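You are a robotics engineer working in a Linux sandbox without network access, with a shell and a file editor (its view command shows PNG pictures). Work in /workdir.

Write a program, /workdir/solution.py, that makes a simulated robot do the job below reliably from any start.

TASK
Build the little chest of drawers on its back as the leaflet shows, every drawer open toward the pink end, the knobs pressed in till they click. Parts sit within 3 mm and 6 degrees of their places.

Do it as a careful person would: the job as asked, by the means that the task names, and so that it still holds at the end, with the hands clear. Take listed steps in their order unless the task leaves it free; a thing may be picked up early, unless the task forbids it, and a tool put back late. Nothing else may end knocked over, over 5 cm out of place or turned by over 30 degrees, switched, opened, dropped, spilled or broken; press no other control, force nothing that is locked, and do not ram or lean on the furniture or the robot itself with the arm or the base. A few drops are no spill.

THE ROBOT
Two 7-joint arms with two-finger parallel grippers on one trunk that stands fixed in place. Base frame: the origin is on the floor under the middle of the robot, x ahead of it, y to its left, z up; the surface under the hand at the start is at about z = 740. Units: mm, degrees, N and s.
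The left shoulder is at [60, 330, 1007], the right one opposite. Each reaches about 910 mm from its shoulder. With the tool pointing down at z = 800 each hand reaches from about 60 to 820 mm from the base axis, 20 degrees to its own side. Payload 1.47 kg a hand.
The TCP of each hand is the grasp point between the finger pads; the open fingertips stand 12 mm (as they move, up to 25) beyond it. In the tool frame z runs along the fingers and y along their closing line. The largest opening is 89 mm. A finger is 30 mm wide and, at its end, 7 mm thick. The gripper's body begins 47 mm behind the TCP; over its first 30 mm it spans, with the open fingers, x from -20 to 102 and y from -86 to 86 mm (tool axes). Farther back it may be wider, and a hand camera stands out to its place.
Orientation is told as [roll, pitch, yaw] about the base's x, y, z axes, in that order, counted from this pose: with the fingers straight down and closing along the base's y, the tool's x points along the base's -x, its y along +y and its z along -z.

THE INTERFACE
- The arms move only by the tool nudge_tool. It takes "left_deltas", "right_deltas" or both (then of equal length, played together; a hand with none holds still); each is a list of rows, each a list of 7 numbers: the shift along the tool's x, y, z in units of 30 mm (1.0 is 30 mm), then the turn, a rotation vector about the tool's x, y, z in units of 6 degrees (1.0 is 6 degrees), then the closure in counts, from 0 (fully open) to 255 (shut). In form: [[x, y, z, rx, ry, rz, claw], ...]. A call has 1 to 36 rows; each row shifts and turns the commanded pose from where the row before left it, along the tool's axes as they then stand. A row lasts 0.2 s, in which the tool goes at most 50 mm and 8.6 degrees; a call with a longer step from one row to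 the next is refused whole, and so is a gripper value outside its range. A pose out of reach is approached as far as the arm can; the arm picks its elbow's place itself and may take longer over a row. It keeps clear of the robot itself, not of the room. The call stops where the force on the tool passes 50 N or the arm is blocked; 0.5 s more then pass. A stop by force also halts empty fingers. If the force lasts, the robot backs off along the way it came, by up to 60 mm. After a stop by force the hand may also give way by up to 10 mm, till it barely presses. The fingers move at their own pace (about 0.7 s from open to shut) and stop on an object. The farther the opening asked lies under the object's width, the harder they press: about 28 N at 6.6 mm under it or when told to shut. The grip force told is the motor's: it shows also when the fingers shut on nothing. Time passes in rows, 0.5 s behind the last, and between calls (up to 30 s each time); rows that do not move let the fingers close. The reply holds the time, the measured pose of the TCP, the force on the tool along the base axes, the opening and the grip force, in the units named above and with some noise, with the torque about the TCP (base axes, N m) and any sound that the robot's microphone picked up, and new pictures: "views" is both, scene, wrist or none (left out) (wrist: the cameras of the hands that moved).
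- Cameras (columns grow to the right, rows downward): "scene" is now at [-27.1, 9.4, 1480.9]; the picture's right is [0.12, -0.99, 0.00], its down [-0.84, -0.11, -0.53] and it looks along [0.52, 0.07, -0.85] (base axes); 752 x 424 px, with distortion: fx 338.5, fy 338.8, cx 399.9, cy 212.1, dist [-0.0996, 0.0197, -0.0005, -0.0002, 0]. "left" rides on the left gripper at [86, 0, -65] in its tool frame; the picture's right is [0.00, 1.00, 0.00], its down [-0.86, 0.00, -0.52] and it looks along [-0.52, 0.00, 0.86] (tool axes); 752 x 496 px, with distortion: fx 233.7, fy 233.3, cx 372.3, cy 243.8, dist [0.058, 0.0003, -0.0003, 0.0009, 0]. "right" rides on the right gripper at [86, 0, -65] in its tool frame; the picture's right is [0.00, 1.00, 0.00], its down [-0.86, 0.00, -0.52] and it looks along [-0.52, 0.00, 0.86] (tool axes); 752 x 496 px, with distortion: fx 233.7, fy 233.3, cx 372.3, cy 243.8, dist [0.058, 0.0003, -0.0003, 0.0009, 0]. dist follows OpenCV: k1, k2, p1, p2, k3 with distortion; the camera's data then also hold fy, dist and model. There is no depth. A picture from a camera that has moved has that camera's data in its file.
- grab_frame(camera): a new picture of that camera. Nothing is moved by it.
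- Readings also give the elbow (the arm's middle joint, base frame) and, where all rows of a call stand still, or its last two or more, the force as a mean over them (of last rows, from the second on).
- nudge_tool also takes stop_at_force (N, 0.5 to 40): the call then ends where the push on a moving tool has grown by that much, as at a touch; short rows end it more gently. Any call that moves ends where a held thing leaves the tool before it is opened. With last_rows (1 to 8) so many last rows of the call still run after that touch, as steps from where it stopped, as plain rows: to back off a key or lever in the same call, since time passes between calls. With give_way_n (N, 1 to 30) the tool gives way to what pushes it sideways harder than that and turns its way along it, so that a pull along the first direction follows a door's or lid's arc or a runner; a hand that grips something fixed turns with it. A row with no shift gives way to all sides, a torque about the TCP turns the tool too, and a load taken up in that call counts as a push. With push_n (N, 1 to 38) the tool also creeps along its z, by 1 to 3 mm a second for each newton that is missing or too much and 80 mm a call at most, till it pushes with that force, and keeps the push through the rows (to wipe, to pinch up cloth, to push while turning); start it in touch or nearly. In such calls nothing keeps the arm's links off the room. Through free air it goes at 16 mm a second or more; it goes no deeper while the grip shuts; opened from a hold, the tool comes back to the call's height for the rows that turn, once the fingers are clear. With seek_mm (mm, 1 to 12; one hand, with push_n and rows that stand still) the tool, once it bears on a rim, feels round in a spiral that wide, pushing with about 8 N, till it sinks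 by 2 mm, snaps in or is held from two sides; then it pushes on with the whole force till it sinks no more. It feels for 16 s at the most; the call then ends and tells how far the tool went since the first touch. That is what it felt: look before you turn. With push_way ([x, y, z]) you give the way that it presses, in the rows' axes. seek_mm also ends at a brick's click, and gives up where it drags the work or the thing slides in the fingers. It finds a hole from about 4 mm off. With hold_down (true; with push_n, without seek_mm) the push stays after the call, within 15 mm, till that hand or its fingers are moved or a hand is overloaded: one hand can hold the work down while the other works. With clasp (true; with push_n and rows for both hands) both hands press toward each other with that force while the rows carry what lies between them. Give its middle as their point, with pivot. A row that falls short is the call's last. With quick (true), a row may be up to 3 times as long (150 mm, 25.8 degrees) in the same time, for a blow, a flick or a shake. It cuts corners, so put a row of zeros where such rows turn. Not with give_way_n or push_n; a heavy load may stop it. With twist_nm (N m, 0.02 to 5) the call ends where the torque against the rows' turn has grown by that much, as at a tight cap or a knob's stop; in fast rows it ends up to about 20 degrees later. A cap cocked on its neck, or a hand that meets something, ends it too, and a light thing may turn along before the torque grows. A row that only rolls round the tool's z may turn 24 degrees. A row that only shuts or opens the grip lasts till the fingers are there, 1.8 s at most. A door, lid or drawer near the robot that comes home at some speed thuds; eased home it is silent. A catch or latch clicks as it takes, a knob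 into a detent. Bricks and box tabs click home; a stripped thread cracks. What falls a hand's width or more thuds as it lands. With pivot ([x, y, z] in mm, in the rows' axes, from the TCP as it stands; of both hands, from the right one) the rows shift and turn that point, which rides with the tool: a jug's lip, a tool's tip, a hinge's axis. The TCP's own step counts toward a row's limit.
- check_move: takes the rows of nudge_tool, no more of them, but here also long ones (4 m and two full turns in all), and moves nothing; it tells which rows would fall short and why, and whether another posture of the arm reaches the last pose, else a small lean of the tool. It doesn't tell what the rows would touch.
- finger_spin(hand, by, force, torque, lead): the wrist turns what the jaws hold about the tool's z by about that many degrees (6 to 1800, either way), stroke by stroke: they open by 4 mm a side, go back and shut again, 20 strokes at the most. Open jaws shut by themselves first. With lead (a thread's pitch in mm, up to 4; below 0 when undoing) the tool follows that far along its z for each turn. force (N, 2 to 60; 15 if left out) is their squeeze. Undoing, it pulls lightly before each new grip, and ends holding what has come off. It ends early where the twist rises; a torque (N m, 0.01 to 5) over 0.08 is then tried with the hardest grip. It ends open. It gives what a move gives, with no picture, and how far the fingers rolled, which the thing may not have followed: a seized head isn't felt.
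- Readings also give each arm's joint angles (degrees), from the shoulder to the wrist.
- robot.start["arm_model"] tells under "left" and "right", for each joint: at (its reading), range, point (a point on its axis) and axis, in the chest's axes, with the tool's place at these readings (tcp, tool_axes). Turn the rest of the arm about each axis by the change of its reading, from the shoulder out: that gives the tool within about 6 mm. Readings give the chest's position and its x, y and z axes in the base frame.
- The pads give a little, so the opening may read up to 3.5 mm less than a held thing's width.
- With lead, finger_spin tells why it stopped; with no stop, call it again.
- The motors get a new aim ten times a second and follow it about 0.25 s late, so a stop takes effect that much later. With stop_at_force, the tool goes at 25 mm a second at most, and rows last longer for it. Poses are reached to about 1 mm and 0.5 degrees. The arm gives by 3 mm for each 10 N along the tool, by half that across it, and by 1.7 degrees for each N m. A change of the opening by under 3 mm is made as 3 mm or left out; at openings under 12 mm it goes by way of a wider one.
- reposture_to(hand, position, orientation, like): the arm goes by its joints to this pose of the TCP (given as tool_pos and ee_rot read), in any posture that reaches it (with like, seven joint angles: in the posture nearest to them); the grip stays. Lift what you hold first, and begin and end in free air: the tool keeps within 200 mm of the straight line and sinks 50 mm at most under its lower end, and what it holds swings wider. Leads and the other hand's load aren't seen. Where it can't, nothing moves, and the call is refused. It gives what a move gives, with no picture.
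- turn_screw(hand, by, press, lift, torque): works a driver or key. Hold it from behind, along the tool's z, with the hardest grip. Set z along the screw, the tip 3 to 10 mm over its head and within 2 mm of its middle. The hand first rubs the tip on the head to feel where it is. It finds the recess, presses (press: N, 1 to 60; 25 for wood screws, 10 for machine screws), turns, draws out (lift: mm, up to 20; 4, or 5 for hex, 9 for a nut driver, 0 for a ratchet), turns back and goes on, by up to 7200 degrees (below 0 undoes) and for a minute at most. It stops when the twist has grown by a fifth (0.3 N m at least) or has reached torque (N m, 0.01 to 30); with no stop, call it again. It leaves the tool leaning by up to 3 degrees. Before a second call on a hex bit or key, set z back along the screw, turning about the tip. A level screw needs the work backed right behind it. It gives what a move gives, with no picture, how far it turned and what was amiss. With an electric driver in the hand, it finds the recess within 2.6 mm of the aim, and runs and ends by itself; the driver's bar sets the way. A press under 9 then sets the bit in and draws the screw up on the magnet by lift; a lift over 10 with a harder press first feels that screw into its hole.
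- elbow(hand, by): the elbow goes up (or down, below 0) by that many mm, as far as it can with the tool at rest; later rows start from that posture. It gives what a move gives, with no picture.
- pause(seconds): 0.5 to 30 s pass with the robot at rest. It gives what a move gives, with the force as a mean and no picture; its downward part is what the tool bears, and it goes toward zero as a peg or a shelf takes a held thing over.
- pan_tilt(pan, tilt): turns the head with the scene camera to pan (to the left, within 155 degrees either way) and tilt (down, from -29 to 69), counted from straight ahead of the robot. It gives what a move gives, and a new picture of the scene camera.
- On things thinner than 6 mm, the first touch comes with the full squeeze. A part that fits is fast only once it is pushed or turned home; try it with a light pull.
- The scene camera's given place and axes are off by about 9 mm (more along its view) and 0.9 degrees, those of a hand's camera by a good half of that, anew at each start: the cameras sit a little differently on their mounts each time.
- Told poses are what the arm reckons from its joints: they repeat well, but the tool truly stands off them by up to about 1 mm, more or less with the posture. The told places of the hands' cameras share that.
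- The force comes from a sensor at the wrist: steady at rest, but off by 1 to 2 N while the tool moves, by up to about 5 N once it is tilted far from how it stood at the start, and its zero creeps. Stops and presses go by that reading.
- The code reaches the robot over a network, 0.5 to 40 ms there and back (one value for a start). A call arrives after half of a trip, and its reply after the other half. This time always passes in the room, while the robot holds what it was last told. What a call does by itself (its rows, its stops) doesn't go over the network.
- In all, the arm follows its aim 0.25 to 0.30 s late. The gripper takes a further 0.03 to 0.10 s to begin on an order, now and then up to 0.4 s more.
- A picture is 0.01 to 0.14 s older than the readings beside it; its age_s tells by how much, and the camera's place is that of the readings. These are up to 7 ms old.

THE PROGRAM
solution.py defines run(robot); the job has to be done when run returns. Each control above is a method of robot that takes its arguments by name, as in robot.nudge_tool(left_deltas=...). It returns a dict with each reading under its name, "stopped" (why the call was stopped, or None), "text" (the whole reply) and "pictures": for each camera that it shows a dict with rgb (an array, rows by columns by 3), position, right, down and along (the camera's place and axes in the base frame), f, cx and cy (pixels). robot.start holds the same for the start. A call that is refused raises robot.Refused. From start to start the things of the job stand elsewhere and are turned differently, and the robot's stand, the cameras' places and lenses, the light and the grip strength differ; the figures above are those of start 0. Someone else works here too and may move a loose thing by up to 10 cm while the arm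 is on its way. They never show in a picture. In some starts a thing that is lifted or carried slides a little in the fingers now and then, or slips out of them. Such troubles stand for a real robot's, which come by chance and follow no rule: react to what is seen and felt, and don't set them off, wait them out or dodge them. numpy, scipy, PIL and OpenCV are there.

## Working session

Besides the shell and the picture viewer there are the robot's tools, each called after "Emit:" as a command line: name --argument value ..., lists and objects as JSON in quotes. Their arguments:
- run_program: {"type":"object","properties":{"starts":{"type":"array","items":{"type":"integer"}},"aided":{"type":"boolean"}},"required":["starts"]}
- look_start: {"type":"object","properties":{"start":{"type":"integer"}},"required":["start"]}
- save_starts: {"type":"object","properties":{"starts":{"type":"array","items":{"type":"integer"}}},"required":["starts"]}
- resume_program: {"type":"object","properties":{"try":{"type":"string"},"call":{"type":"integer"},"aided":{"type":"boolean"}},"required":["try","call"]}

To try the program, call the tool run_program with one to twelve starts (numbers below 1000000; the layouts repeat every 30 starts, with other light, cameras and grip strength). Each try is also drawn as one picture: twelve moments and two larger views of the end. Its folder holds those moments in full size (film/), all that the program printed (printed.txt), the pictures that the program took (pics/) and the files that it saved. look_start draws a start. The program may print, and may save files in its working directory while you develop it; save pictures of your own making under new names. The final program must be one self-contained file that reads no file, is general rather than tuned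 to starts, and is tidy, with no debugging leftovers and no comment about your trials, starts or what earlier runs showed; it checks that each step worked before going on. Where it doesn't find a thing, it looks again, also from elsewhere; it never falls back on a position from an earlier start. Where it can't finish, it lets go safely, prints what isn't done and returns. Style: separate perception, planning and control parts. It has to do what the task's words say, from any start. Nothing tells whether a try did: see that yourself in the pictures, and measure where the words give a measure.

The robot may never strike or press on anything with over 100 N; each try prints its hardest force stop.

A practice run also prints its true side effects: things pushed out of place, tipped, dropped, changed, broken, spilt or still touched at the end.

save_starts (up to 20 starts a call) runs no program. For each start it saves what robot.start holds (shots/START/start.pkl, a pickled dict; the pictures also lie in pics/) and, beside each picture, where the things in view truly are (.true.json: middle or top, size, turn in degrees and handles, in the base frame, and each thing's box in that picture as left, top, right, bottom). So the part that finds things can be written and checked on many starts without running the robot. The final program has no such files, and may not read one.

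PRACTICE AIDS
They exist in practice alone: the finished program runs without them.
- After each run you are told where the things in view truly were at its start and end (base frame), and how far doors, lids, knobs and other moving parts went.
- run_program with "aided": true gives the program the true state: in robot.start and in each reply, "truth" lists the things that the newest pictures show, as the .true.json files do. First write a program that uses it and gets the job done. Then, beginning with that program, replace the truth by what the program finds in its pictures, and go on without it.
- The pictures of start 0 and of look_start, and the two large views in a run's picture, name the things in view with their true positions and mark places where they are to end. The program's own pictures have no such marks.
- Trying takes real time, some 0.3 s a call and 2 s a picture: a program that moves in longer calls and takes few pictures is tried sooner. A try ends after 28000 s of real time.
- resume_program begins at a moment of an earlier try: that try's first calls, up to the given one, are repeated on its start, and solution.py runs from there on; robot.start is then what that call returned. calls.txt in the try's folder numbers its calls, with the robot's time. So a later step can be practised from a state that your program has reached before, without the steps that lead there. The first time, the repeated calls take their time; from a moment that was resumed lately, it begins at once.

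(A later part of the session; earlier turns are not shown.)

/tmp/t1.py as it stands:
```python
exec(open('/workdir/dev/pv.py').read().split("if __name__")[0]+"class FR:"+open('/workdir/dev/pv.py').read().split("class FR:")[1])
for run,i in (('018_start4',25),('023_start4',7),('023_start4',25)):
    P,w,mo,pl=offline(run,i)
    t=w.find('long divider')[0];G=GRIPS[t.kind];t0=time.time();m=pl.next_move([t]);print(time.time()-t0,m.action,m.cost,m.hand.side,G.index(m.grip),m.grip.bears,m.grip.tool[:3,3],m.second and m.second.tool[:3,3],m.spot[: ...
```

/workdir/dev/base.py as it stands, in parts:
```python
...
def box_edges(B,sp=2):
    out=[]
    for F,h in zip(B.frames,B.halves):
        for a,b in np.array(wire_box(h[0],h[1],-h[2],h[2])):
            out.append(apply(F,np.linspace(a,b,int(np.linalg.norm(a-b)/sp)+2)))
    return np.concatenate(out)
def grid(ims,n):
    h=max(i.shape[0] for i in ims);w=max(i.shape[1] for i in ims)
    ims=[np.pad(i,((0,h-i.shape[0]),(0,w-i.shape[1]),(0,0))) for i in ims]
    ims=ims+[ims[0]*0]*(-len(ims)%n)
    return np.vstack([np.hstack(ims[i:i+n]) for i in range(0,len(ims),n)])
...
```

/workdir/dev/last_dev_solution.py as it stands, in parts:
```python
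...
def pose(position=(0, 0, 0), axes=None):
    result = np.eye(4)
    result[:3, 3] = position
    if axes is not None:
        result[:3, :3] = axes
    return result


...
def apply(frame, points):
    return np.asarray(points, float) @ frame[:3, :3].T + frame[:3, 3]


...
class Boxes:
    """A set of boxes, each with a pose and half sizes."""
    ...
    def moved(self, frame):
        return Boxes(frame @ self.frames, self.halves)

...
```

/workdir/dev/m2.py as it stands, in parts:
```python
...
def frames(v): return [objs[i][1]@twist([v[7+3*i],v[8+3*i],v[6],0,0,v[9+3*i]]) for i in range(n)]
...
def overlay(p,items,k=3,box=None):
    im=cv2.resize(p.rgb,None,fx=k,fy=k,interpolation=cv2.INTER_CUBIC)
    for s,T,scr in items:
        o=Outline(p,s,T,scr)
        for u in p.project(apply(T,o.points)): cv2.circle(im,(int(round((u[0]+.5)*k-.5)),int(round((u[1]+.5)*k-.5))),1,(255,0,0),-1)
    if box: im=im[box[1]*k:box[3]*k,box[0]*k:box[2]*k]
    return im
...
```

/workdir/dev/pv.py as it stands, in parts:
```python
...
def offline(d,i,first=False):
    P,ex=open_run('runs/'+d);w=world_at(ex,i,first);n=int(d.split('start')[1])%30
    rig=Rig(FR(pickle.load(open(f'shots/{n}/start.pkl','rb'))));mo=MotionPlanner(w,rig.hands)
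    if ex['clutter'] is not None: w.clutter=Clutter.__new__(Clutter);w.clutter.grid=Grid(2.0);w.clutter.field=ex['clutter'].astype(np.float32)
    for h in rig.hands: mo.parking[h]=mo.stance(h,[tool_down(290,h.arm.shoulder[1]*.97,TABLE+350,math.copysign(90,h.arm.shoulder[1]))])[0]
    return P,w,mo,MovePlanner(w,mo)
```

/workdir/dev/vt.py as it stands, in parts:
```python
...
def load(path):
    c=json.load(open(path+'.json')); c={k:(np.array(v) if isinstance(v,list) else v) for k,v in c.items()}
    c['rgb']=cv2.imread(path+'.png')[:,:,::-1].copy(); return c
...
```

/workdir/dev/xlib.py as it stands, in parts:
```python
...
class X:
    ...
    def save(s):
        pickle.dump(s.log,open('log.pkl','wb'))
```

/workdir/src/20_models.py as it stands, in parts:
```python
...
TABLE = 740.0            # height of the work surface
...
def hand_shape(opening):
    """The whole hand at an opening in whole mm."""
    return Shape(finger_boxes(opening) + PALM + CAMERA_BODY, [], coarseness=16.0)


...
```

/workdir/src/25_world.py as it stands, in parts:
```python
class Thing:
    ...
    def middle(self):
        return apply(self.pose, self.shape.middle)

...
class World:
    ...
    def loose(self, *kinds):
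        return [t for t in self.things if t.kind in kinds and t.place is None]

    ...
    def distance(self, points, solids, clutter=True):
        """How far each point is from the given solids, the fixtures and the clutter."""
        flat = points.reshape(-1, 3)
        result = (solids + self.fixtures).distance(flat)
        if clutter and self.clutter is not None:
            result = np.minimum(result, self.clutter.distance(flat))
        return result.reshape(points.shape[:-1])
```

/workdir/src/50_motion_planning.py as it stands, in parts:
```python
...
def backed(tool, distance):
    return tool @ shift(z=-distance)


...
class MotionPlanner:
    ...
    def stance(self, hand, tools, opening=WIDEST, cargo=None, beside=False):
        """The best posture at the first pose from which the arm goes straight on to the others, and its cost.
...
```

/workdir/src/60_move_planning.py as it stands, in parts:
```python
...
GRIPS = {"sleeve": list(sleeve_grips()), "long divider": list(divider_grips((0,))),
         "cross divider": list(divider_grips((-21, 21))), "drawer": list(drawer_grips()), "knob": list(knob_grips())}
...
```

```bash
cd /workdir; cat > /tmp/k10.py <<'E'
exec(open('/tmp/t1.py').read().split('\n')[0])
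np.set_printoptions(precision=1,suppress=True,linewidth=200)
for run,i in (('039_start7',119),('039_start8',132),('039_start10',128)):
    P,w,mo,pl=offline(run,i);k=w.loose('knob')[0];print(run,k.middle,k.pose[:3,2],w.extent)
    for f,h in zip(w.fixtures.frames,w.fixtures.halves): print('  fix',f[:3,3],h, Boxes([f],[h]).distance(k.middle[None]))
    for t in w.things:
        if t is not k and np.linalg.norm(t.middle-k.middle)<220: print('  ',t,t.middle,t.lost,t.shape.boxes.moved(t.pose).distance(k.middle[None]))
E
python3 /tmp/k10.py; ls runs/039_start7; python3 - <<'E'
import json,glob
for n in (7,8,10):
    f=glob.glob(f'/workdir/shots/{n}/pics/*scene*.true.json')[0]
    d=json.load(open(f))
    print(n, d if not isinstance(d,(list,dict)) else '')
    for t in (d if isinstance(d,list) else d.get('things',d)):
        print('   ',{k:v for k,v in t.items() if k!='box'} if isinstance(t,dict) else t)
    break
E
```

```text
039_start7 [693.5 -57.1 747. ] [0.2 1.  0. ] (np.float64(208.0), np.float64(848.0), np.float64(-640.0), np.float64(588.0))
  fix [ 450.  738. 1250.] [1050.  150. 1250.] [645.1]
  fix [ 998.    0. 1250.] [ 150. 1500. 1250.] [154.5]
  fix [846.4 196.  750. ] [200. 217. 200.] [36.1]
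   strip [545.4 -15.  746. ] False [130.]
039_start8 [ 827.2 -207.   747. ] [ 1.  -0.3  0. ] (np.float64(360.0), np.float64(996.0), np.float64(-640.0), np.float64(484.0))
  fix [ 450.  634. 1250.] [1050.  150. 1250.] [691.]
  fix [1146.    0. 1250.] [ 150. 1500. 1250.] [168.8]
  fix [994.4  82.  750. ] [200. 219. 200.] [70.]
  fix [1086.4 -484.   750. ] [200.  65. 200.] [214.9]
   strip [ 695.2 -115.3  746. ] False [114.1]
039_start10 [821.6 -84.5 747. ] [-1.   0.2  0. ] (np.float64(312.0), np.float64(944.0), np.float64(-588.0), np.float64(536.0))
  fix [ 450.  686. 1250.] [1050.  150. 1250.] [620.5]
  fix [1094.    0. 1250.] [ 150. 1500. 1250.] [122.4]
  fix [ 914.4 -448.   750. ] [200.  77. 200.] [286.5]
  fix [938.4 194.  750. ] [200. 219. 200.] [59.5]
   strip [645.6 -60.2 746. ] False [158.]
calls.txt
dev.txt
film
film.png
log.pkl
pics
printed.txt
solution.py
state.pkl
7 
    {'name': 'gold chest back', 'centre': [359.0, 232.0, 748.0], 'size': [132.0, 143.0, 16.0], 'yaw': -155.0, 'tilt': 0, 'foot_top_z': [740.0, 756.0]}
    {'name': 'blue chest sleeve', 'centre': [356.0, 448.0, 770.0], 'size': [125.0, 136.0, 60.0], 'yaw': -75.0, 'tilt': 0, 'foot_top_z': [740.0, 800.0]}
    {'name': 'two-slot divider', 'centre': [489.0, 400.0, 776.0], 'size': [129.0, 3.0, 60.0], 'yaw': -90.0, 'tilt': 0, 'foot_top_z': [746.0, 806.0]}
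    {'name': 'one-slot divider', 'centre': [526.0, 400.0, 776.0], 'size': [118.0, 3.0, 60.0], 'yaw': -90.0, 'tilt': 2, 'foot_top_z': [746.0, 806.0]}
    {'name': 'one-slot divider', 'centre': [562.0, 400.0, 776.0], 'size': [118.0, 3.0, 60.0], 'yaw': -90.0, 'tilt': 2, 'foot_top_z': [746.0, 806.0]}
    {'name': 'pink little drawer', 'centre': [291.0, 54.0, 770.0], 'size': [54.0, 38.0, 60.0], 'yaw': -137.0, 'tilt': 0, 'foot_top_z': [740.0, 800.0]}
    {'name': 'pink little drawer', 'centre': [421.0, 80.0, 770.0], 'size': [54.0, 38.0, 60.0], 'yaw': -64.0, 'tilt': 0, 'foot_top_z': [740.0, 800.0]}
    {'name': 'white little drawer', 'centre': [301.0, -32.0, 770.0], 'size': [54.0, 38.0, 60.0], 'yaw': -80.0, 'tilt': 0, 'foot_top_z': [740.0, 800.0]}
    {'name': 'white little drawer', 'centre': [456.0, -15.0, 770.0], 'size': [54.0, 38.0, 60.0], 'yaw': 121.0, 'tilt': 0, 'foot_top_z': [740.0, 800.0]}
    {'name': 'teal little drawer', 'centre': [417.0, -166.0, 770.0], 'size': [54.0, 38.0, 60.0], 'yaw': -19.0, 'tilt': 0, 'foot_top_z': [740.0, 800.0]}
    {'name': 'teal little drawer', 'centre': [462.0, -98.0, 770.0], 'size': [54.0, 38.0, 60.0], 'yaw': 179.0, 'tilt': 0, 'foot_top_z': [740.0, 800.0]}
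    {'name': 'drawer knob', 'centre': [589.0, 100.0, 747.0], 'size': [14.0, 14.0, 22.0], 'yaw': -43.0, 'tilt': 90, 'foot_top_z': [740.0, 754.0]}
    {'name': 'drawer knob', 'centre': [693.0, -57.0, 747.0], 'size': [14.0, 14.0, 22.0], 'yaw': -100.0, 'tilt': 90, 'foot_top_z': [740.0, 754.0]}
    {'name': 'drawer knob', 'centre': [389.0, -70.0, 747.0], 'size': [14.0, 14.0, 22.0], 'yaw': 6.0, 'tilt': 90, 'foot_top_z': [740.0, 754.0]}
    {'name': 'drawer knob', 'centre': [515.0, -53.0, 747.0], 'size': [14.0, 14.0, 22.0], 'yaw': -5.0, 'tilt': 90, 'foot_top_z': [740.0, 754.0]}
    {'name': 'drawer knob', 'centre': [510.0, 192.0, 747.0], 'size': [14.0, 14.0, 22.0], 'yaw': 33.0, 'tilt': 90, 'foot_top_z': [740.0, 754.0]}
```

```bash
cd /workdir; ls runs/039_start7/pics | head -30; python3 - <<'E'
import json,glob
for n in (7,8,10):
    f=glob.glob(f'/workdir/shots/{n}/pics/*scene*.true.json')[0]
    d=json.load(open(f))
    print(n,[ (t['name'],t['centre'],t['size'],t['yaw']) for t in (d if isinstance(d,list) else d['things']) if 'knob' in t['name'] or not any(k in t['name'] for k in ('drawer','divider','chest'))])
E
python3 - <<'E'
from PIL import Image
import glob
ims=[Image.open(glob.glob(f'/workdir/shots/{n}/pics/*scene.png')[0]).crop((200,0,752,300)).resize((1104,600),Image.LANCZOS) for n in (7,8,10)]
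o=Image.new('RGB',(1104,1800))
for i,m in enumerate(ims): o.paste(m,(0,600*i))
o.save('/workdir/v/a.png')
E
```

```text
000_left.json
000_left.png
000_right.json
000_right.png
000_scene.json
000_scene.png
006_scene.json
006_scene.png
008_left.json
008_left.png
011_left.json
011_left.png
015_left.json
015_left.png
017_left.json
017_left.png
020_left.json
020_left.png
025_right.json
025_right.png
027_right.json
027_right.png
031_right.json
031_right.png
034_right.json
034_right.png
037_right.json
037_right.png
044_left.json
044_left.png
7 [('drawer knob', [589.0, 100.0, 747.0], [14.0, 14.0, 22.0], -43.0), ('drawer knob', [693.0, -57.0, 747.0], [14.0, 14.0, 22.0], -100.0), ('drawer knob', [389.0, -70.0, 747.0], [14.0, 14.0, 22.0], 6.0), ('drawer knob', [515.0, -53.0, 747.0], [14.0, 14.0, 22.0], -5.0), ('drawer knob', [510.0, 192.0, 747.0], [14.0, 14.0, 22.0], 33.0)]
8 [('drawer knob', [764.0, -268.0, 747.0], [14.0, 14.0, 22.0], 49.0), ('drawer knob', [828.0, -207.0, 747.0], [14.0, 14.0, 22.0], 165.0), ('drawer knob', [742.0, -103.0, 747.0], [14.0, 14.0, 22.0], -173.0), ('drawer knob', [741.0, -58.0, 747.0], [14.0, 14.0, 22.0], 174.0), ('drawer knob', [719.0, 29.0, 747.0], [14.0, 14.0, 22.0], 99.0)]
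10 [('drawer knob', [544.0, -86.0, 747.0], [14.0, 14.0, 22.0], -65.0), ('drawer knob', [589.0, -2.0, 747.0], [14.0, 14.0, 22.0], 166.0), ('drawer knob', [669.0, 139.0, 747.0], [14.0, 14.0, 22.0], -78.0), ('drawer knob', [745.0, -190.0, 747.0], [14.0, 14.0, 22.0], -1.0), ('drawer knob', [820.0, -85.0, 747.0], [14.0, 14.0, 22.0], -14.0)]
```

View /workdir/v/a.png

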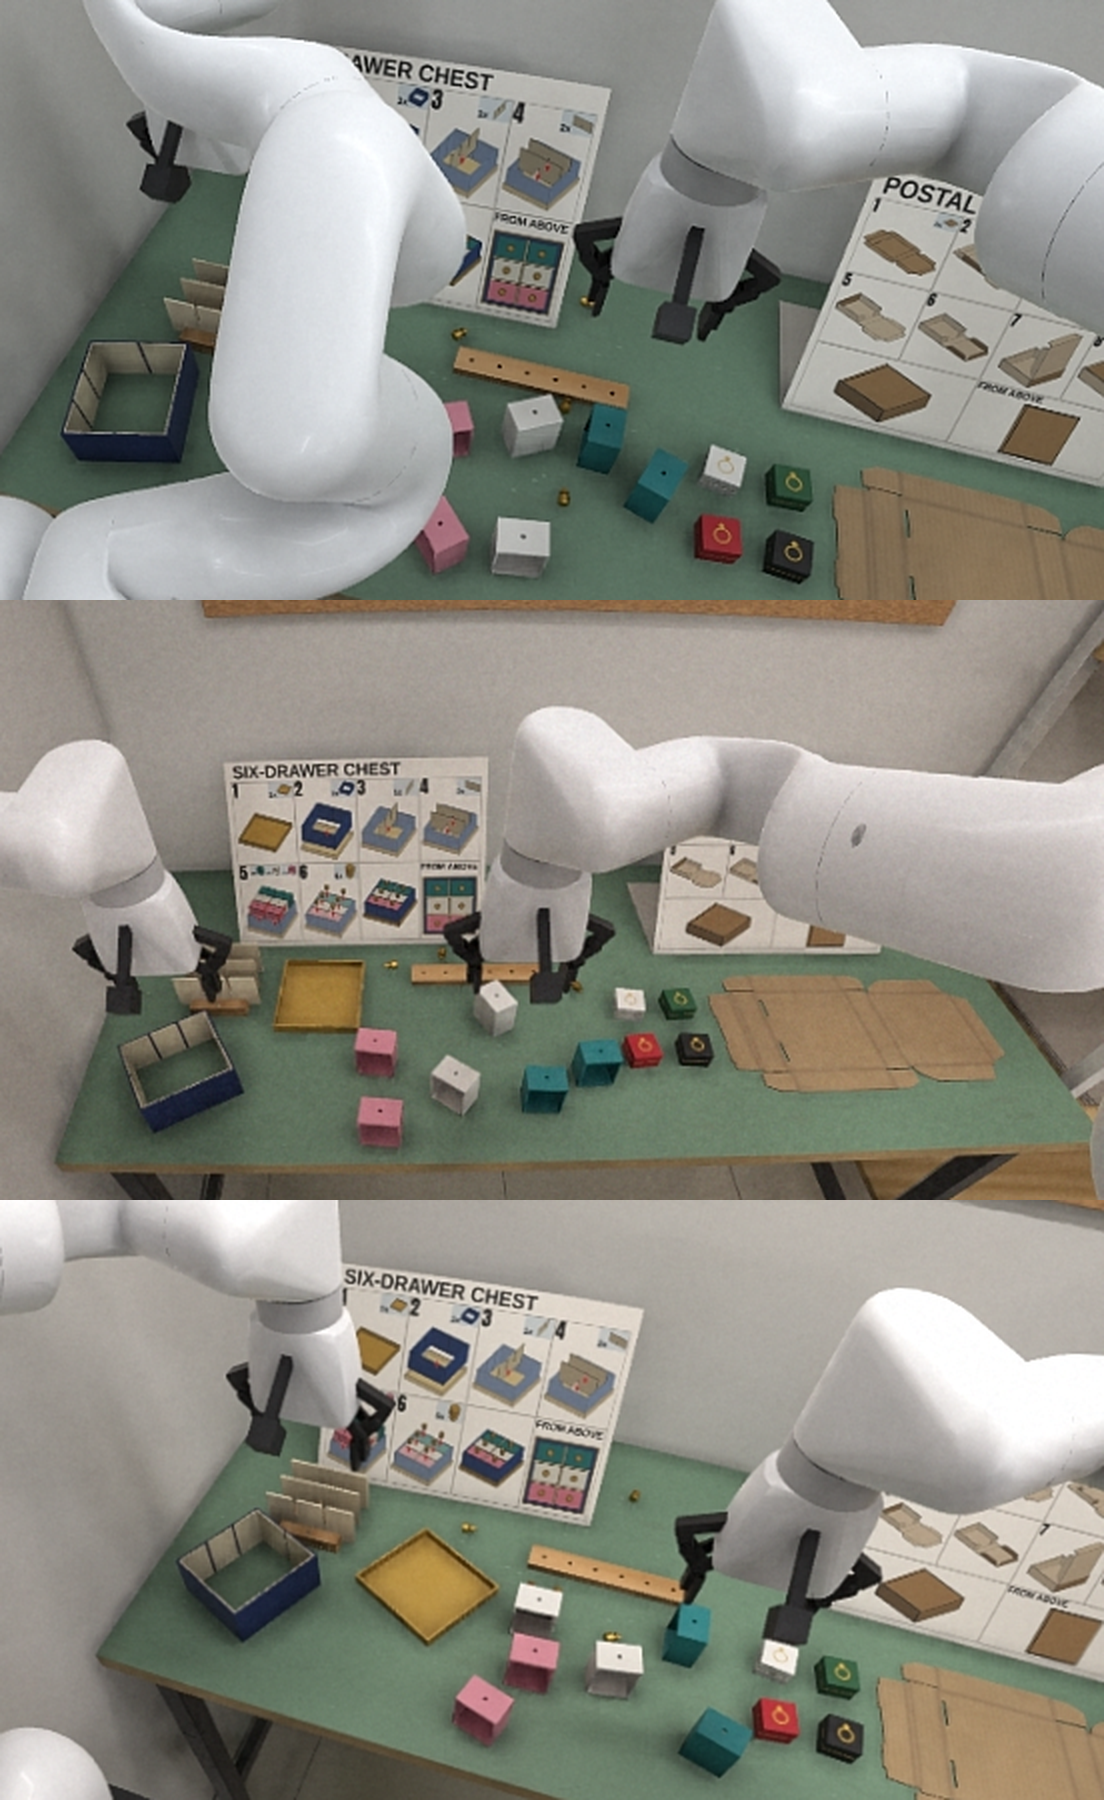

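```bash
cd /workdir; cat src/20*.py; cat > /tmp/k10.py <<'E'
exec(open('/tmp/t1.py').read().split('\n')[0])
np.set_printoptions(precision=1,suppress=True,linewidth=200)
for run,i in (('039_start7',119),('039_start8',132),('039_start10',128)):
    P,w,mo,pl=offline(run,i);k=w.loose('knob')[0];print(run,k.middle,k.pose[:3,2])
    for n,g in enumerate(GRIPS['knob']):
        T=k.pose@g.tool
        if T[2,2]>-.5: continue
        sk=hand_shape(round(g.opening)).skin;pts=apply(T,sk)
        if pts[:,2].min()<TABLE-.5: continue
        d=w.fixtures.distance(pts);j=d.argmin()
        st=[round(mo.stance(h,[backed(T,60),T],g.opening)[1],1) for h in mo.hands]
        if min(st)<99: print(n,T[:3,2],round(d[j],1),sk[j],pts[j],st)
E
python3 /tmp/k10.py
```

```text
# ======================================================================================
# Models: the parts of the kit, the gripper and the arm
# ======================================================================================

TABLE = 740.0            # height of the work surface
DEPTH = 60.0             # height of the sleeve, the dividers and the drawers
FLOOR = 3.0              # thickness of the back's floor
RACK_FLOOR = 6.0         # the dividers stand this far over the table in their rack
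RACK_PITCH = 36.5        # and this far apart
COLUMN, ROW = 29.5, 43.0  # the cells' middles lie at +-COLUMN, and at 0 and +-ROW
ROWS = {"pink": -ROW, "white": 0.0, "teal": ROW}    # drawers open toward -y, the pink end

# A knob as (height, radius) pairs, from the head's top to the peg's tip; the head's middle is at 0.
KNOB_PROFILE = np.array([(4.5, 6.0), (3.5, 7.0), (-4.5, 7.0), (-6.3, 3.2), (-9.5, 3.2), (-9.5, 5.3), (-11.5, 5.3),
                         (-11.5, 2.1), (-16.7, 2.1), (-17.5, 1.4)])
KNOB_RADIUS, KNOB_TOP, KNOB_COLLAR, KNOB_TIP = 7.0, 4.5, 11.5, 17.5

KIT = [("back", None, 1), ("sleeve", None, 1), ("drawer", "pink", 2), ("drawer", "teal", 2), ("drawer", "white", 2),
       ("long divider", None, 1), ("cross divider", None, 2), ("knob", None, 6), ("rack", None, 1), ("strip", None, 1)]
# The kinds of part in the leaflet's order, and how high over its seat each is when it first meets the chest
ENTRY = {"sleeve": 13.0, "long divider": DEPTH, "cross divider": DEPTH, "drawer": DEPTH, "knob": KNOB_TIP - KNOB_COLLAR}


def loop(a, b, z):
    corners = [(a, b, z), (-a, b, z), (-a, -b, z), (a, -b, z)]
    return list(zip(corners, corners[1:] + corners[:1]))


def posts(a, b, z0, z1):
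    return [((i * a, j * b, z0), (i * a, j * b, z1)) for i in (1, -1) for j in (1, -1)]


def wire_box(a, b, z0, z1):
    return loop(a, b, z0) + loop(a, b, z1) + posts(a, b, z0, z1)


def walls(a, b, inner_a, inner_b, z0, z1):
    return Boxes.spanning((inner_a, a, -b, b, z0, z1), (-a, -inner_a, -b, b, z0, z1),
                          (-a, a, inner_b, b, z0, z1), (-a, a, -b, -inner_b, z0, z1))


class Shape:
    """A part's solid as boxes, its straight edges as points with directions, and convex pieces for its silhouette.

    `skin` holds points on its surface, and `core` points within its pieces."""

    def __init__(self, boxes, lines, spacing=3.0, coarseness=12.0, pieces=None):
        self.boxes = boxes
        self.skin = boxes.surface(coarseness)
        self.hull = Boxes.spanning(np.c_[self.skin.min(0), self.skin.max(0)].ravel())
        self.middle, self.half = self.hull.frames[0, :3, 3], self.hull.halves[0]
        self.pieces = self.hull.corners() if pieces is None else pieces
        shares = 0.5 + 0.45 * np.cos(np.outer(np.arange(1, 41), (0.8192, 0.671, 0.5497)) % 1 * math.pi)
        self.core = np.array([low + share * (high - low) for share, low, high in zip(
            shares, itertools.cycle(self.pieces.min(1)), itertools.cycle(self.pieces.max(1)))])
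        self.points, self.tangents = np.zeros((0, 3)), np.zeros((0, 3))
        for start, end in np.array(lines, float).reshape(-1, 2, 3):
            length, way = np.linalg.norm(end - start), unit(end - start)
            count = max(1, int((length - 3) / spacing))
            steps = 1.5 + (np.arange(count) + 0.5) / count * (length - 3)
            self.points = np.vstack([self.points, start + steps[:, None] * way])
            self.tangents = np.vstack([self.tangents, np.tile(way, (count, 1))])


def back_shape():
    boxes = walls(65.9, 71.5, 63.1, 68.7, 0, 16) + Boxes.spanning((-65.9, 65.9, -71.5, 71.5, 0, FLOOR))
    return Shape(boxes, wire_box(65.9, 71.5, 0, 16) + loop(63.1, 68.7, 16) + loop(63.1, 68.7, FLOOR))


def sleeve_shape():
    """A blue wall, lined with panels; the gaps between the panels are the grooves."""
    boxes, lines = walls(62.45, 68, 59.45, 65, 0, DEPTH), wire_box(62.45, 68, 0, DEPTH)
    for side in (1, -1):
        panels = [(side * 59.45, side * 57.6, a, b) for a, b in ((-65, -23.6), (-19.4, 19.4), (23.6, 65))]
        panels += [(a, b, side * 65, side * 63.15) for a, b in ((-57.6, -2.1), (2.1, 57.6))]
        for x0, x1, y0, y1 in panels:
            boxes += Boxes.spanning((x0, x1, y0, y1, 0, DEPTH))
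            lengthwise = abs(y1 - y0) > abs(x1 - x0)
            outer, inner = (((x0, y0), (x0, y1)), ((x1, y0), (x1, y1))) if lengthwise else \
                (((x0, y0), (x1, y0)), ((x0, y1), (x1, y1)))
            lines += [[(*p, z) for p in ends] for ends, z in ((outer, DEPTH), (inner, DEPTH), (inner, 0))]
            lines += [((*p, 0), (*p, DEPTH)) for p in inner if min(abs(p[0]), abs(p[1])) < 30]
    return Shape(boxes, lines, pieces=walls(62.45, 68, 57.6, 63.15, 0, DEPTH).corners())


def divider_shape(length, slots, slot_span):
    """A board along x with slots at the given places, each over the given heights."""
    half, (z0, z1) = length / 2, slot_span
    cuts = [-half] + [s + d for s in slots for d in (-2.1, 2.1)] + [half]
    open_z, shut_z = (DEPTH, 0) if z1 == DEPTH else (0, DEPTH)
    boxes = Boxes.spanning((-half, half, -1.5, 1.5, shut_z, z0 + z1 - open_z))
    lines = posts(half, 1.5, 0, DEPTH) + [((-half, y, shut_z), (half, y, shut_z)) for y in (-1.5, 1.5)]
    lines += [((x, -1.5, z), (x, 1.5, z)) for x in (-half, half) for z in (0, DEPTH)] * 4
    for a, b in zip(cuts[::2], cuts[1::2]):
        boxes += Boxes.spanning((a, b, -1.5, 1.5, z0, z1))
        lines += [((a, y, open_z), (b, y, open_z)) for y in (-1.5, 1.5)]
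    lines += [((x, y, z0 + 3), (x, y, z1 - 3)) for x in cuts[1:-1] for y in (-1.5, 1.5)]
    return Shape(boxes, lines)


def drawer_shape():
    """A box that stands on its rear end, with its knob hole on top and its open side toward -y."""
    a, b, wall, front, bevel = 27.0, 19.0, 2.4, 4.0, 0.2
    boxes = Boxes.spanning((-a, a, -b, b, DEPTH - front, DEPTH), (-a, a, -b, b, 0, wall), (-a, a, b - wall, b, 0, DEPTH),
                           (-a, wall - a, -b, b, 0, DEPTH), (a - wall, a, -b, b, 0, DEPTH))
    mouth = [(a - wall, -b, wall), (a - wall, -b, DEPTH - front), (wall - a, -b, DEPTH - front), (wall - a, -b, wall)]
    lines = wire_box(a - bevel, b - bevel, bevel, DEPTH - bevel) + list(zip(mouth, mouth[1:] + mouth[:1]))
    return Shape(boxes.grown(-bevel), lines, 2.0)


def knob_shape():
    angles = np.radians(np.arange(0, 360, 18))
    rings = [np.c_[r * np.cos(angles), r * np.sin(angles), np.full(len(angles), z)] for z, r in KNOB_PROFILE]
    boxes = Boxes.spanning((-7, 7, -7, 7, -4.5, 4.5), (-5, 5, -5, 5, -11.5, -4.5), (-2, 2, -2, 2, -17.5, -11.5))
    return Shape(boxes, [], coarseness=7.0, pieces=np.array([np.vstack(pair) for pair in zip(rings, rings[1:])]))


SHAPES = {
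    "back": back_shape(),
    "sleeve": sleeve_shape(),
    "long divider": divider_shape(129, (-ROW / 2, ROW / 2), (DEPTH / 2, DEPTH)),
    "cross divider": divider_shape(118, (0,), (0, DEPTH / 2)),
    "drawer": drawer_shape(),
    "knob": knob_shape(),
    "rack": Shape(Boxes.spanning((-45, 45, -56.5, 56.5, 0, 20)), []),
    "strip": Shape(Boxes.spanning((-110, 110, -18, 18, 0, 12)), wire_box(110, 18, 0, 12)),
}

DIVIDERS = ("long divider", "cross divider")

WIDEST = 89.0


def fingertip(opening):
    """How far the fingertips stand beyond the TCP."""
    return float(np.interp(opening, (0, 14, 19, 33, 47, 68, 89), (24.2, 25, 25, 24.5, 23, 18.9, 12)))


def finger_boxes(opening):
    """The pads, their brackets and their links, in the tool's axes."""
    tip, inner = fingertip(opening), opening / 2
    spans = [(-15, 15, inner, inner + 7, tip - 45, tip), (-8.5, 8.5, inner + 7, inner + 13, tip - 45, tip - 7),
             (-15, 15, inner, inner + 18, tip - 62, tip - 42), (-9, 9, inner + 8, 56 + 0.34 * opening, -95, tip - 62)]
    return Boxes.spanning(*[(x0, x1, s * y0, s * y1, z0, z1) for x0, x1, y0, y1, z0, z1 in spans for s in (1, -1)])


PALM = Boxes.spanning((-23, 23, -50, 50, -80, -47), (-38, 38, -52, 52, -180, -80), (-57, -30, -17, 17, -135, -73))
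CAMERA_BODY = Boxes.spanning((70, 104, -18, 18, -106, -60), (35, 75, -6, 6, -125, -85))


@functools.lru_cache(maxsize=None)
def hand_shape(opening):
    """The whole hand at an opening in whole mm."""
    return Shape(finger_boxes(opening) + PALM + CAMERA_BODY, [], coarseness=16.0)


# Balls that cover the left arm: (joint that carries it, x, y and z from the shoulder with all joints at zero, radius)
ARM_BALLS = np.array([(2, 0, 0, 130, 64), (3, 10, 0, 220, 58), (3, 52, -12, 293, 56), (4, 52, 66, 293, 53),
                      (4, -22, 66, 335, 52), (4, -25, 15, 375, 54), (5, -25, 0, 440, 48), (5, -25, 15, 510, 50),
                      (5, -25, 55, 570, 45), (5, -25, 55, 635, 46), (6, -25, -5, 635, 46), (6, -101, 0, 635, 54),
                      (6, -101, 0, 690, 44)], float)

# The robot's own stand: the arms' columns and the head's mast
STAND = Boxes.spanning((-10, 130, 260, 400, TABLE, 1080), (-10, 130, -400, -260, TABLE, 1080),
                       (-130, 30, -80, 80, TABLE, 1550))


class Arm:
    """Kinematics of a seven-joint arm with a spherical shoulder and an offset wrist."""

    def __init__(self, model, chest):
        self.limits = np.array(model["range"], float)
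        self.limits[5, 0] = -4      # the wrist stays bent one way: the robot carries no load through to the other
        link, points, axes = np.eye(4), [], []
        for at, point, axis in zip(model["at"], np.array(model["point"]), unit(model["axis"])):
            points.append(apply(link, point))
            axes.append(link[:3, :3] @ axis)
            link = link @ pose(point) @ turn(*(-at * axis)) @ pose(-point)
        self.shoulder = apply(chest, points[0])
        self.balls = ARM_BALLS[:, 1:4] * (1, np.sign(self.shoulder[1]), 1)
        self.signs = np.sign([axis[2 - k % 2] for k, axis in enumerate(axes)])
        self.points = (np.array(points) - points[0]) * (1, 0, 1)
        self.tool = pose((apply(link, model["tcp"]) - points[0]) * (1, 0, 1), np.diag([-1.0, -1.0, 1.0]))

    @staticmethod
    def _turns(axis, angles):
        return Rotation.from_euler(axis, np.reshape(angles, (-1, 1)), degrees=True).as_matrix()

    def links(self, joints):
        """For rows of joint angles: how each of the seven links is moved, indexed [link, row]."""
        angles = np.atleast_2d(joints) * self.signs
        link, result = np.tile(pose(self.shoulder), (len(angles), 1, 1)), []
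        for k, point in enumerate(self.points):
            step = np.tile(np.eye(4), (len(angles), 1, 1))
            step[:, :3, :3] = self._turns("zy"[k % 2], angles[:, k])
            step[:, :3, 3] = point - step[:, :3, :3] @ point
            link = link @ step
            result.append(link)
        return np.array(result)

    def body(self, joints):
        """For rows of joint angles: the tool's poses and the middles of the arm's balls."""
        links = self.links(joints)
        carriers = links[ARM_BALLS[:, 0].astype(int) - 1]
        balls = np.einsum("bnij,bj->nbi", carriers[:, :, :3, :3], self.balls)
        return links[6] @ self.tool, balls + carriers[:, :, :3, 3].transpose(1, 0, 2)

    def postures(self, tool, margin=8.0):
        """All joint angles that reach the pose, taken along the last joint's range."""
        last = np.arange(-170.0, 170.1, 1.0)
        hand = tool[:3, :3] @ self.tool[:3, :3].T @ self._turns("z", -last)
        elbow, forearm = self.points[3], self.points[5] - self.points[3]
        wrist = tool[:3, 3] - self.shoulder - hand @ (self.tool[:3, 3] - self.points[5])
        cosine = ((wrist ** 2).sum(1) - elbow @ elbow - forearm @ forearm) / (
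            2 * np.linalg.norm(elbow) * np.linalg.norm(forearm))
        bend = np.degrees(np.arccos(np.clip(cosine, -1, 1)) + math.atan2(elbow[0], elbow[2])
                          - math.atan2(forearm[0], forearm[2]))
        bent = self._turns("y", bend)
        line, shaft = unit(elbow + bent @ forearm), bent[:, :, 2]
        lean = (line * shaft).sum(1, keepdims=True)
        aside = unit(shaft - lean * line)
        aim, hinge = unit(wrist), hand[:, :, 1]
        share = (aim * hinge).sum(1, keepdims=True)
        across = unit(hinge - share * aim)
        swing = -lean * share / np.sqrt(np.maximum((1 - lean ** 2) * (1 - share ** 2), 1e-12))
        usable = (np.abs(cosine) < 0.96) & (np.abs(swing[:, 0]) < 1)
        found = []
        for side, flip in itertools.product((1, -1), (1, -1)):
            out = swing * across + side * np.sqrt(np.maximum(1 - swing ** 2, 0)) * np.cross(aim, across)
            upper = np.stack([aim, out, np.cross(aim, out)], 2) @ np.stack([line, aside, np.cross(line, aside)], 1)
            rest = (upper @ bent).transpose(0, 2, 1) @ hand
            angles = np.degrees([np.arctan2(flip * upper[:, 1, 2], flip * upper[:, 0, 2]),
                                 flip * np.arccos(np.clip(upper[:, 2, 2], -1, 1)),
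                                 np.arctan2(flip * upper[:, 2, 1], -flip * upper[:, 2, 0]), np.radians(bend),
                                 np.arctan2(-rest[:, 0, 1], rest[:, 1, 1]),
                                 np.arctan2(-rest[:, 2, 0], rest[:, 2, 2]), np.radians(last)]).T
            found.append(angles[usable] * self.signs)
        found = np.concatenate(found)
        return found[((found > self.limits[:, 0] + margin) & (found < self.limits[:, 1] - margin)).all(1)]
039_start7 [693.5 -57.1 747. ] [0.2 1.  0. ]
3 [ 0.   0.2 -1. ] -54.1 [104.  18. -60.] [730.7  40.  848.9] [inf, np.float64(2.0)]
5 [ 0.1  0.5 -0.9] -28.4 [104.  18. -60.] [724.4   7.4 871.9] [inf, np.float64(0.0)]
6 [ 0.1  0.7 -0.7] -1.8 [104.  -6. -60.] [694.7 -19.2 883.8] [inf, np.float64(0.0)]
10 [ 0.2 -0.  -1. ] -31.4 [  9.   66.2 -51.8] [693.5  10.4 817.3] [np.float64(3.9), np.float64(3.3)]
16 [ 0.   0.2 -1. ] -17.8 [-57.    5.7 -73. ] [698.2  -3.2 851.8] [inf, np.float64(2.0)]
21 [ 0.2 -0.  -1. ] -31.4 [ -9.  -66.2 -51.8] [693.5  10.4 817.3] [np.float64(3.3), np.float64(3.3)]
23 [ 0.5 -0.1 -0.9] -32.4 [  0.  -66.2 -37.4] [688.   11.4 803. ] [np.float64(0.0), np.float64(0.0)]
24 [ 0.7 -0.1 -0.7] -28.2 [  9.  -66.2 -37.4] [682.1  12.6 803.3] [np.float64(0.0), np.float64(0.0)]
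039_start8 [ 827.2 -207.   747. ] [ 1.  -0.3  0. ]
5 [ 0.5 -0.1 -0.9] 0.1 [ -9.  -63.5 -66.1] [ 811.4 -137.1  824.2] [inf, np.float64(0.0)]
6 [ 0.6 -0.2 -0.7] -1.9 [ -9.  -63.5 -51.6] [ 804.1 -135.1  801.9] [inf, np.float64(0.0)]
039_start10 [821.6 -84.5 747. ] [-1.   0.2  0. ]
17 [ 0.5 -0.1 -0.9] -13.7 [ -9.  -63.5 -80.5] [782.8 -11.3 837. ] [inf, np.float64(0.5)]
18 [ 0.7 -0.1 -0.7] -15.8 [ -9.  -63.5 -66.1] [772.6  -9.2 812.7] [inf, np.float64(0.0)]
```

```bash
cd /workdir; cat dev/base.py | head -60; cat > /tmp/k11.py <<'E'
exec(open('/tmp/t1.py').read().split('\n')[0])
np.set_printoptions(precision=1,suppress=True,linewidth=200)
P,w,mo,pl=offline('039_start10',128)
for i in range(len(P)):
    e=P.log[i]
    if e['position'][0]>500 or i<14: print(i,P.files[i] and P.files[i].split('/')[-1],e['position'])
E
python3 /tmp/k11.py | head -70
```

```text
import glob,sys,pickle,json,time,os
os.chdir('/workdir')
for _f in sorted(glob.glob('src/*.py')): exec(compile(open(_f).read(),_f,'exec'))
sys.path.insert(0,'dev'); import vt
np.set_printoptions(suppress=True,precision=2,linewidth=170)
def overlay(p,items,k=2,box=None,gamma=1):
    im=cv2.resize(p.rgb,None,fx=k,fy=k,interpolation=cv2.INTER_CUBIC)
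    if gamma!=1: im=(255*(im/255.)**gamma).astype(np.uint8)
    for it in items:
        if isinstance(it,np.ndarray): uv=p.project(it);col=(255,255,0)
        else: o=Outline(p,*it);uv=p.project(apply(it[1],o.points));col=(255,0,0)
        for u in uv: cv2.circle(im,(int(round((u[0]+.5)*k-.5)),int(round((u[1]+.5)*k-.5))),1 if k>2 else 0,col,-1)
    if box: im=im[box[1]*k:box[3]*k,box[0]*k:box[2]*k]
    return im
def box_edges(B,sp=2):
    out=[]
    for F,h in zip(B.frames,B.halves):
        for a,b in np.array(wire_box(h[0],h[1],-h[2],h[2])):
            out.append(apply(F,np.linspace(a,b,int(np.linalg.norm(a-b)/sp)+2)))
    return np.concatenate(out)
def grid(ims,n):
    h=max(i.shape[0] for i in ims);w=max(i.shape[1] for i in ims)
    ims=[np.pad(i,((0,h-i.shape[0]),(0,w-i.shape[1]),(0,0))) for i in ims]
    ims=ims+[ims[0]*0]*(-len(ims)%n)
    return np.vstack([np.hstack(ims[i:i+n]) for i in range(0,len(ims),n)])
exec(open('dev/x_common.py').read())
def load_run(d):
    """pictures of a run in the order taken, with fresh cameras"""
    log,extra=pickle.load(open(d+'/log.pkl','rb'));cams={k:Camera() for k in ('scene','left','right')};out=[]
    files=[(f[:-5],np.array(json.load(open(f))['position'])) for f in sorted(glob.glob(d+'/pics/*.json')) if 'true' not in f]
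    k=0
    for e in log:
        c=[i for i,(f,p) in enumerate(files) if np.abs(p-e['position']).max()<.06 and (i>=k or 'pics/000' in f)]
        if not c: out.append(None);continue
        f=files[c[0]][0];k=max(k,c[0]+1);name=f.split('_')[-1]
        p=Picture(vt.load(f),cams[name],e['tool'],Boxes(*e['screens']));p.name=name;p.file=f;p.logged=e['correction'];p.index=len(out);out.append(p)
    return out,cams,extra
PCOL=dict(table=(0,90,0),pink=(255,100,200),white=(255,255,255),teal=(0,220,220),blue=(40,40,255),board=(200,180,120),brass=(255,60,0),gold=(255,220,0))
def paintview(p):
    h,w=p.rgb.shape[:2];px=np.stack(np.meshgrid(np.arange(w),np.arange(h)),-1).astype(np.float32);o=np.zeros((h,w,3))
    for k,c in PCOL.items():
        m=p.painted(px,[k])[...,None];o=o*(1-m)+m*c
    return o.astype(np.uint8)
def load_cal(d):
    P,cams,tr=load_run(d);c,th=pickle.load(open(d+'/cal.pkl','rb'))
    for k in c: cams[k].correction=c[k]
    w=World();w.things=[Thing(k,F,col) for k,col,F in th];return P,cams,w
0 000_scene [ -27.3   25.3 1484.5]
1 000_left [ 406.3  283.5 1065.4]
2 000_right [ 349.4 -157.1 1059.2]
3 005_scene [ -21.6    7.  1486.6]
4 007_left [ 546.5  301.6 1034.4]
5 010_left [390.3 -76.5 973.8]
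6 014_left [ 506.9  -34.  1014.3]
7 016_left [434.8  24.4 964.4]
8 019_left [ 531.   259.5 1024.4]
9 024_right [433.9 -12.7 975.7]
10 026_right [ 575.2  -23.6 1024.8]
11 030_right [ 567.2  -73.1 1015.1]
12 033_right [ 434.  -131.5  965.9]
13 035_right [ 701.5   22.5 1025.6]
16 054_left [656.4 182.4 920.1]
17 056_left [655.  181.7 884.8]
18 061_left [655.  181.8 884.3]
19 071_left [655.5 181.8 937.1]
20 074_left [594.1 248.2 974. ]
21 078_left [535.7  77.  974.1]
22 083_left [587.8 436.3 937.8]
23 085_left [584.9 435.  902. ]
24 099_left [506.6  94.4 974.5]
25 100_right [705.4 -55.9 966. ]
26 102_left [506.1  94.1 938.6]
27 103_right [705.4 -55.9 966. ]
28 113_left [505.6  94.7 943.2]
29 120_left [592.8 248.8 974.2]
30 124_left [536.   77.5 974.2]
31 127_left [627.7 243.5 937.2]
32 129_left [629.6 243.7 902.4]
33 142_left [651.8 132.6 974.3]
34 143_right [533.2 -84.8 965.3]
35 145_left [651.3 132.8 937.2]
36 146_right [533.2 -84.9 965.2]
37 155_left [650.6 133.5 943.4]
38 162_left [666.3 243.4 937.5]
39 164_left [664.7 244.1 902.7]
40 176_left [628.2  95.9 974.7]
41 177_right [ 510.4 -121.9  965.8]
42 180_left [627.8  97.  938. ]
43 181_right [ 510.4 -121.9  965.8]
44 185_left [628.4  96.2 935.9]
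45 186_right [ 510.4 -121.9  965.8]
46 195_left [627.6  96.8 944.5]
47 202_left [591.3 250.1 974.7]
48 205_left [533.9  78.6 973.6]
49 210_left [540.   12.2 931.3]
50 215_left [ 597.7   62.7 1023.6]
54 230_left [532.   75.5 973.8]
55 233_left [540.5  12.  930.3]
56 235_left [539.4  13.  893.1]
57 244_left [551.1 117.  973.5]
58 246_left [551.  116.2 939. ]
59 254_left [549.9 113.9 958.5]
60 259_right [562.3 -86.7 932.1]
61 261_right [562.2 -86.9 894.6]
62 268_right [594.  190.7 974.9]
63 270_right [596.  191.2 940. ]
64 278_right [595.8 190.6 972.7]
65 291_left [616.3  21.2 930.4]
66 293_left [616.5  21.3 893.2]
70 315_left [562.3 -75.5 931.2]
71 318_left [562.  -74.6 893.5]
72 326_left [531.1  80.4 973.4]
73 328_left [534.1  85.5 946.1]
74 337_left [533.5  85.5 968.5]
77 351_left [501.6 147.8 974. ]
78 353_left [500.3 145.9 937.5]
82 375_left [545.3 220.8 974.3]
```

```bash
cd /workdir; cat > /tmp/k11.py <<'E'
exec(open('/tmp/t1.py').read().split('\n')[0])
P,w,mo,pl=offline('039_start10',128)
B=Boxes(w.fixtures.frames[2:],w.fixtures.halves[2:])
pts=box_edges(B);pts=pts[(pts[:,2]>TABLE)]
foot=np.concatenate([np.linspace((720,y,TABLE),(920,y,TABLE),60) for y in (-25,-5,15)])
ims=[]
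for i in (3,13,25,len(P)-2):
    p=P[i];q=np.vstack([pts,foot]);q=q[(q-p.position)@p.axes[:,2]>30] if hasattr(p,'axes') else q
    ims.append(overlay(p,[q],1,None,.9))
vt.save('v/a.png',grid(ims,2))
E
python3 /tmp/k11.py
```

```text
(no output)
```

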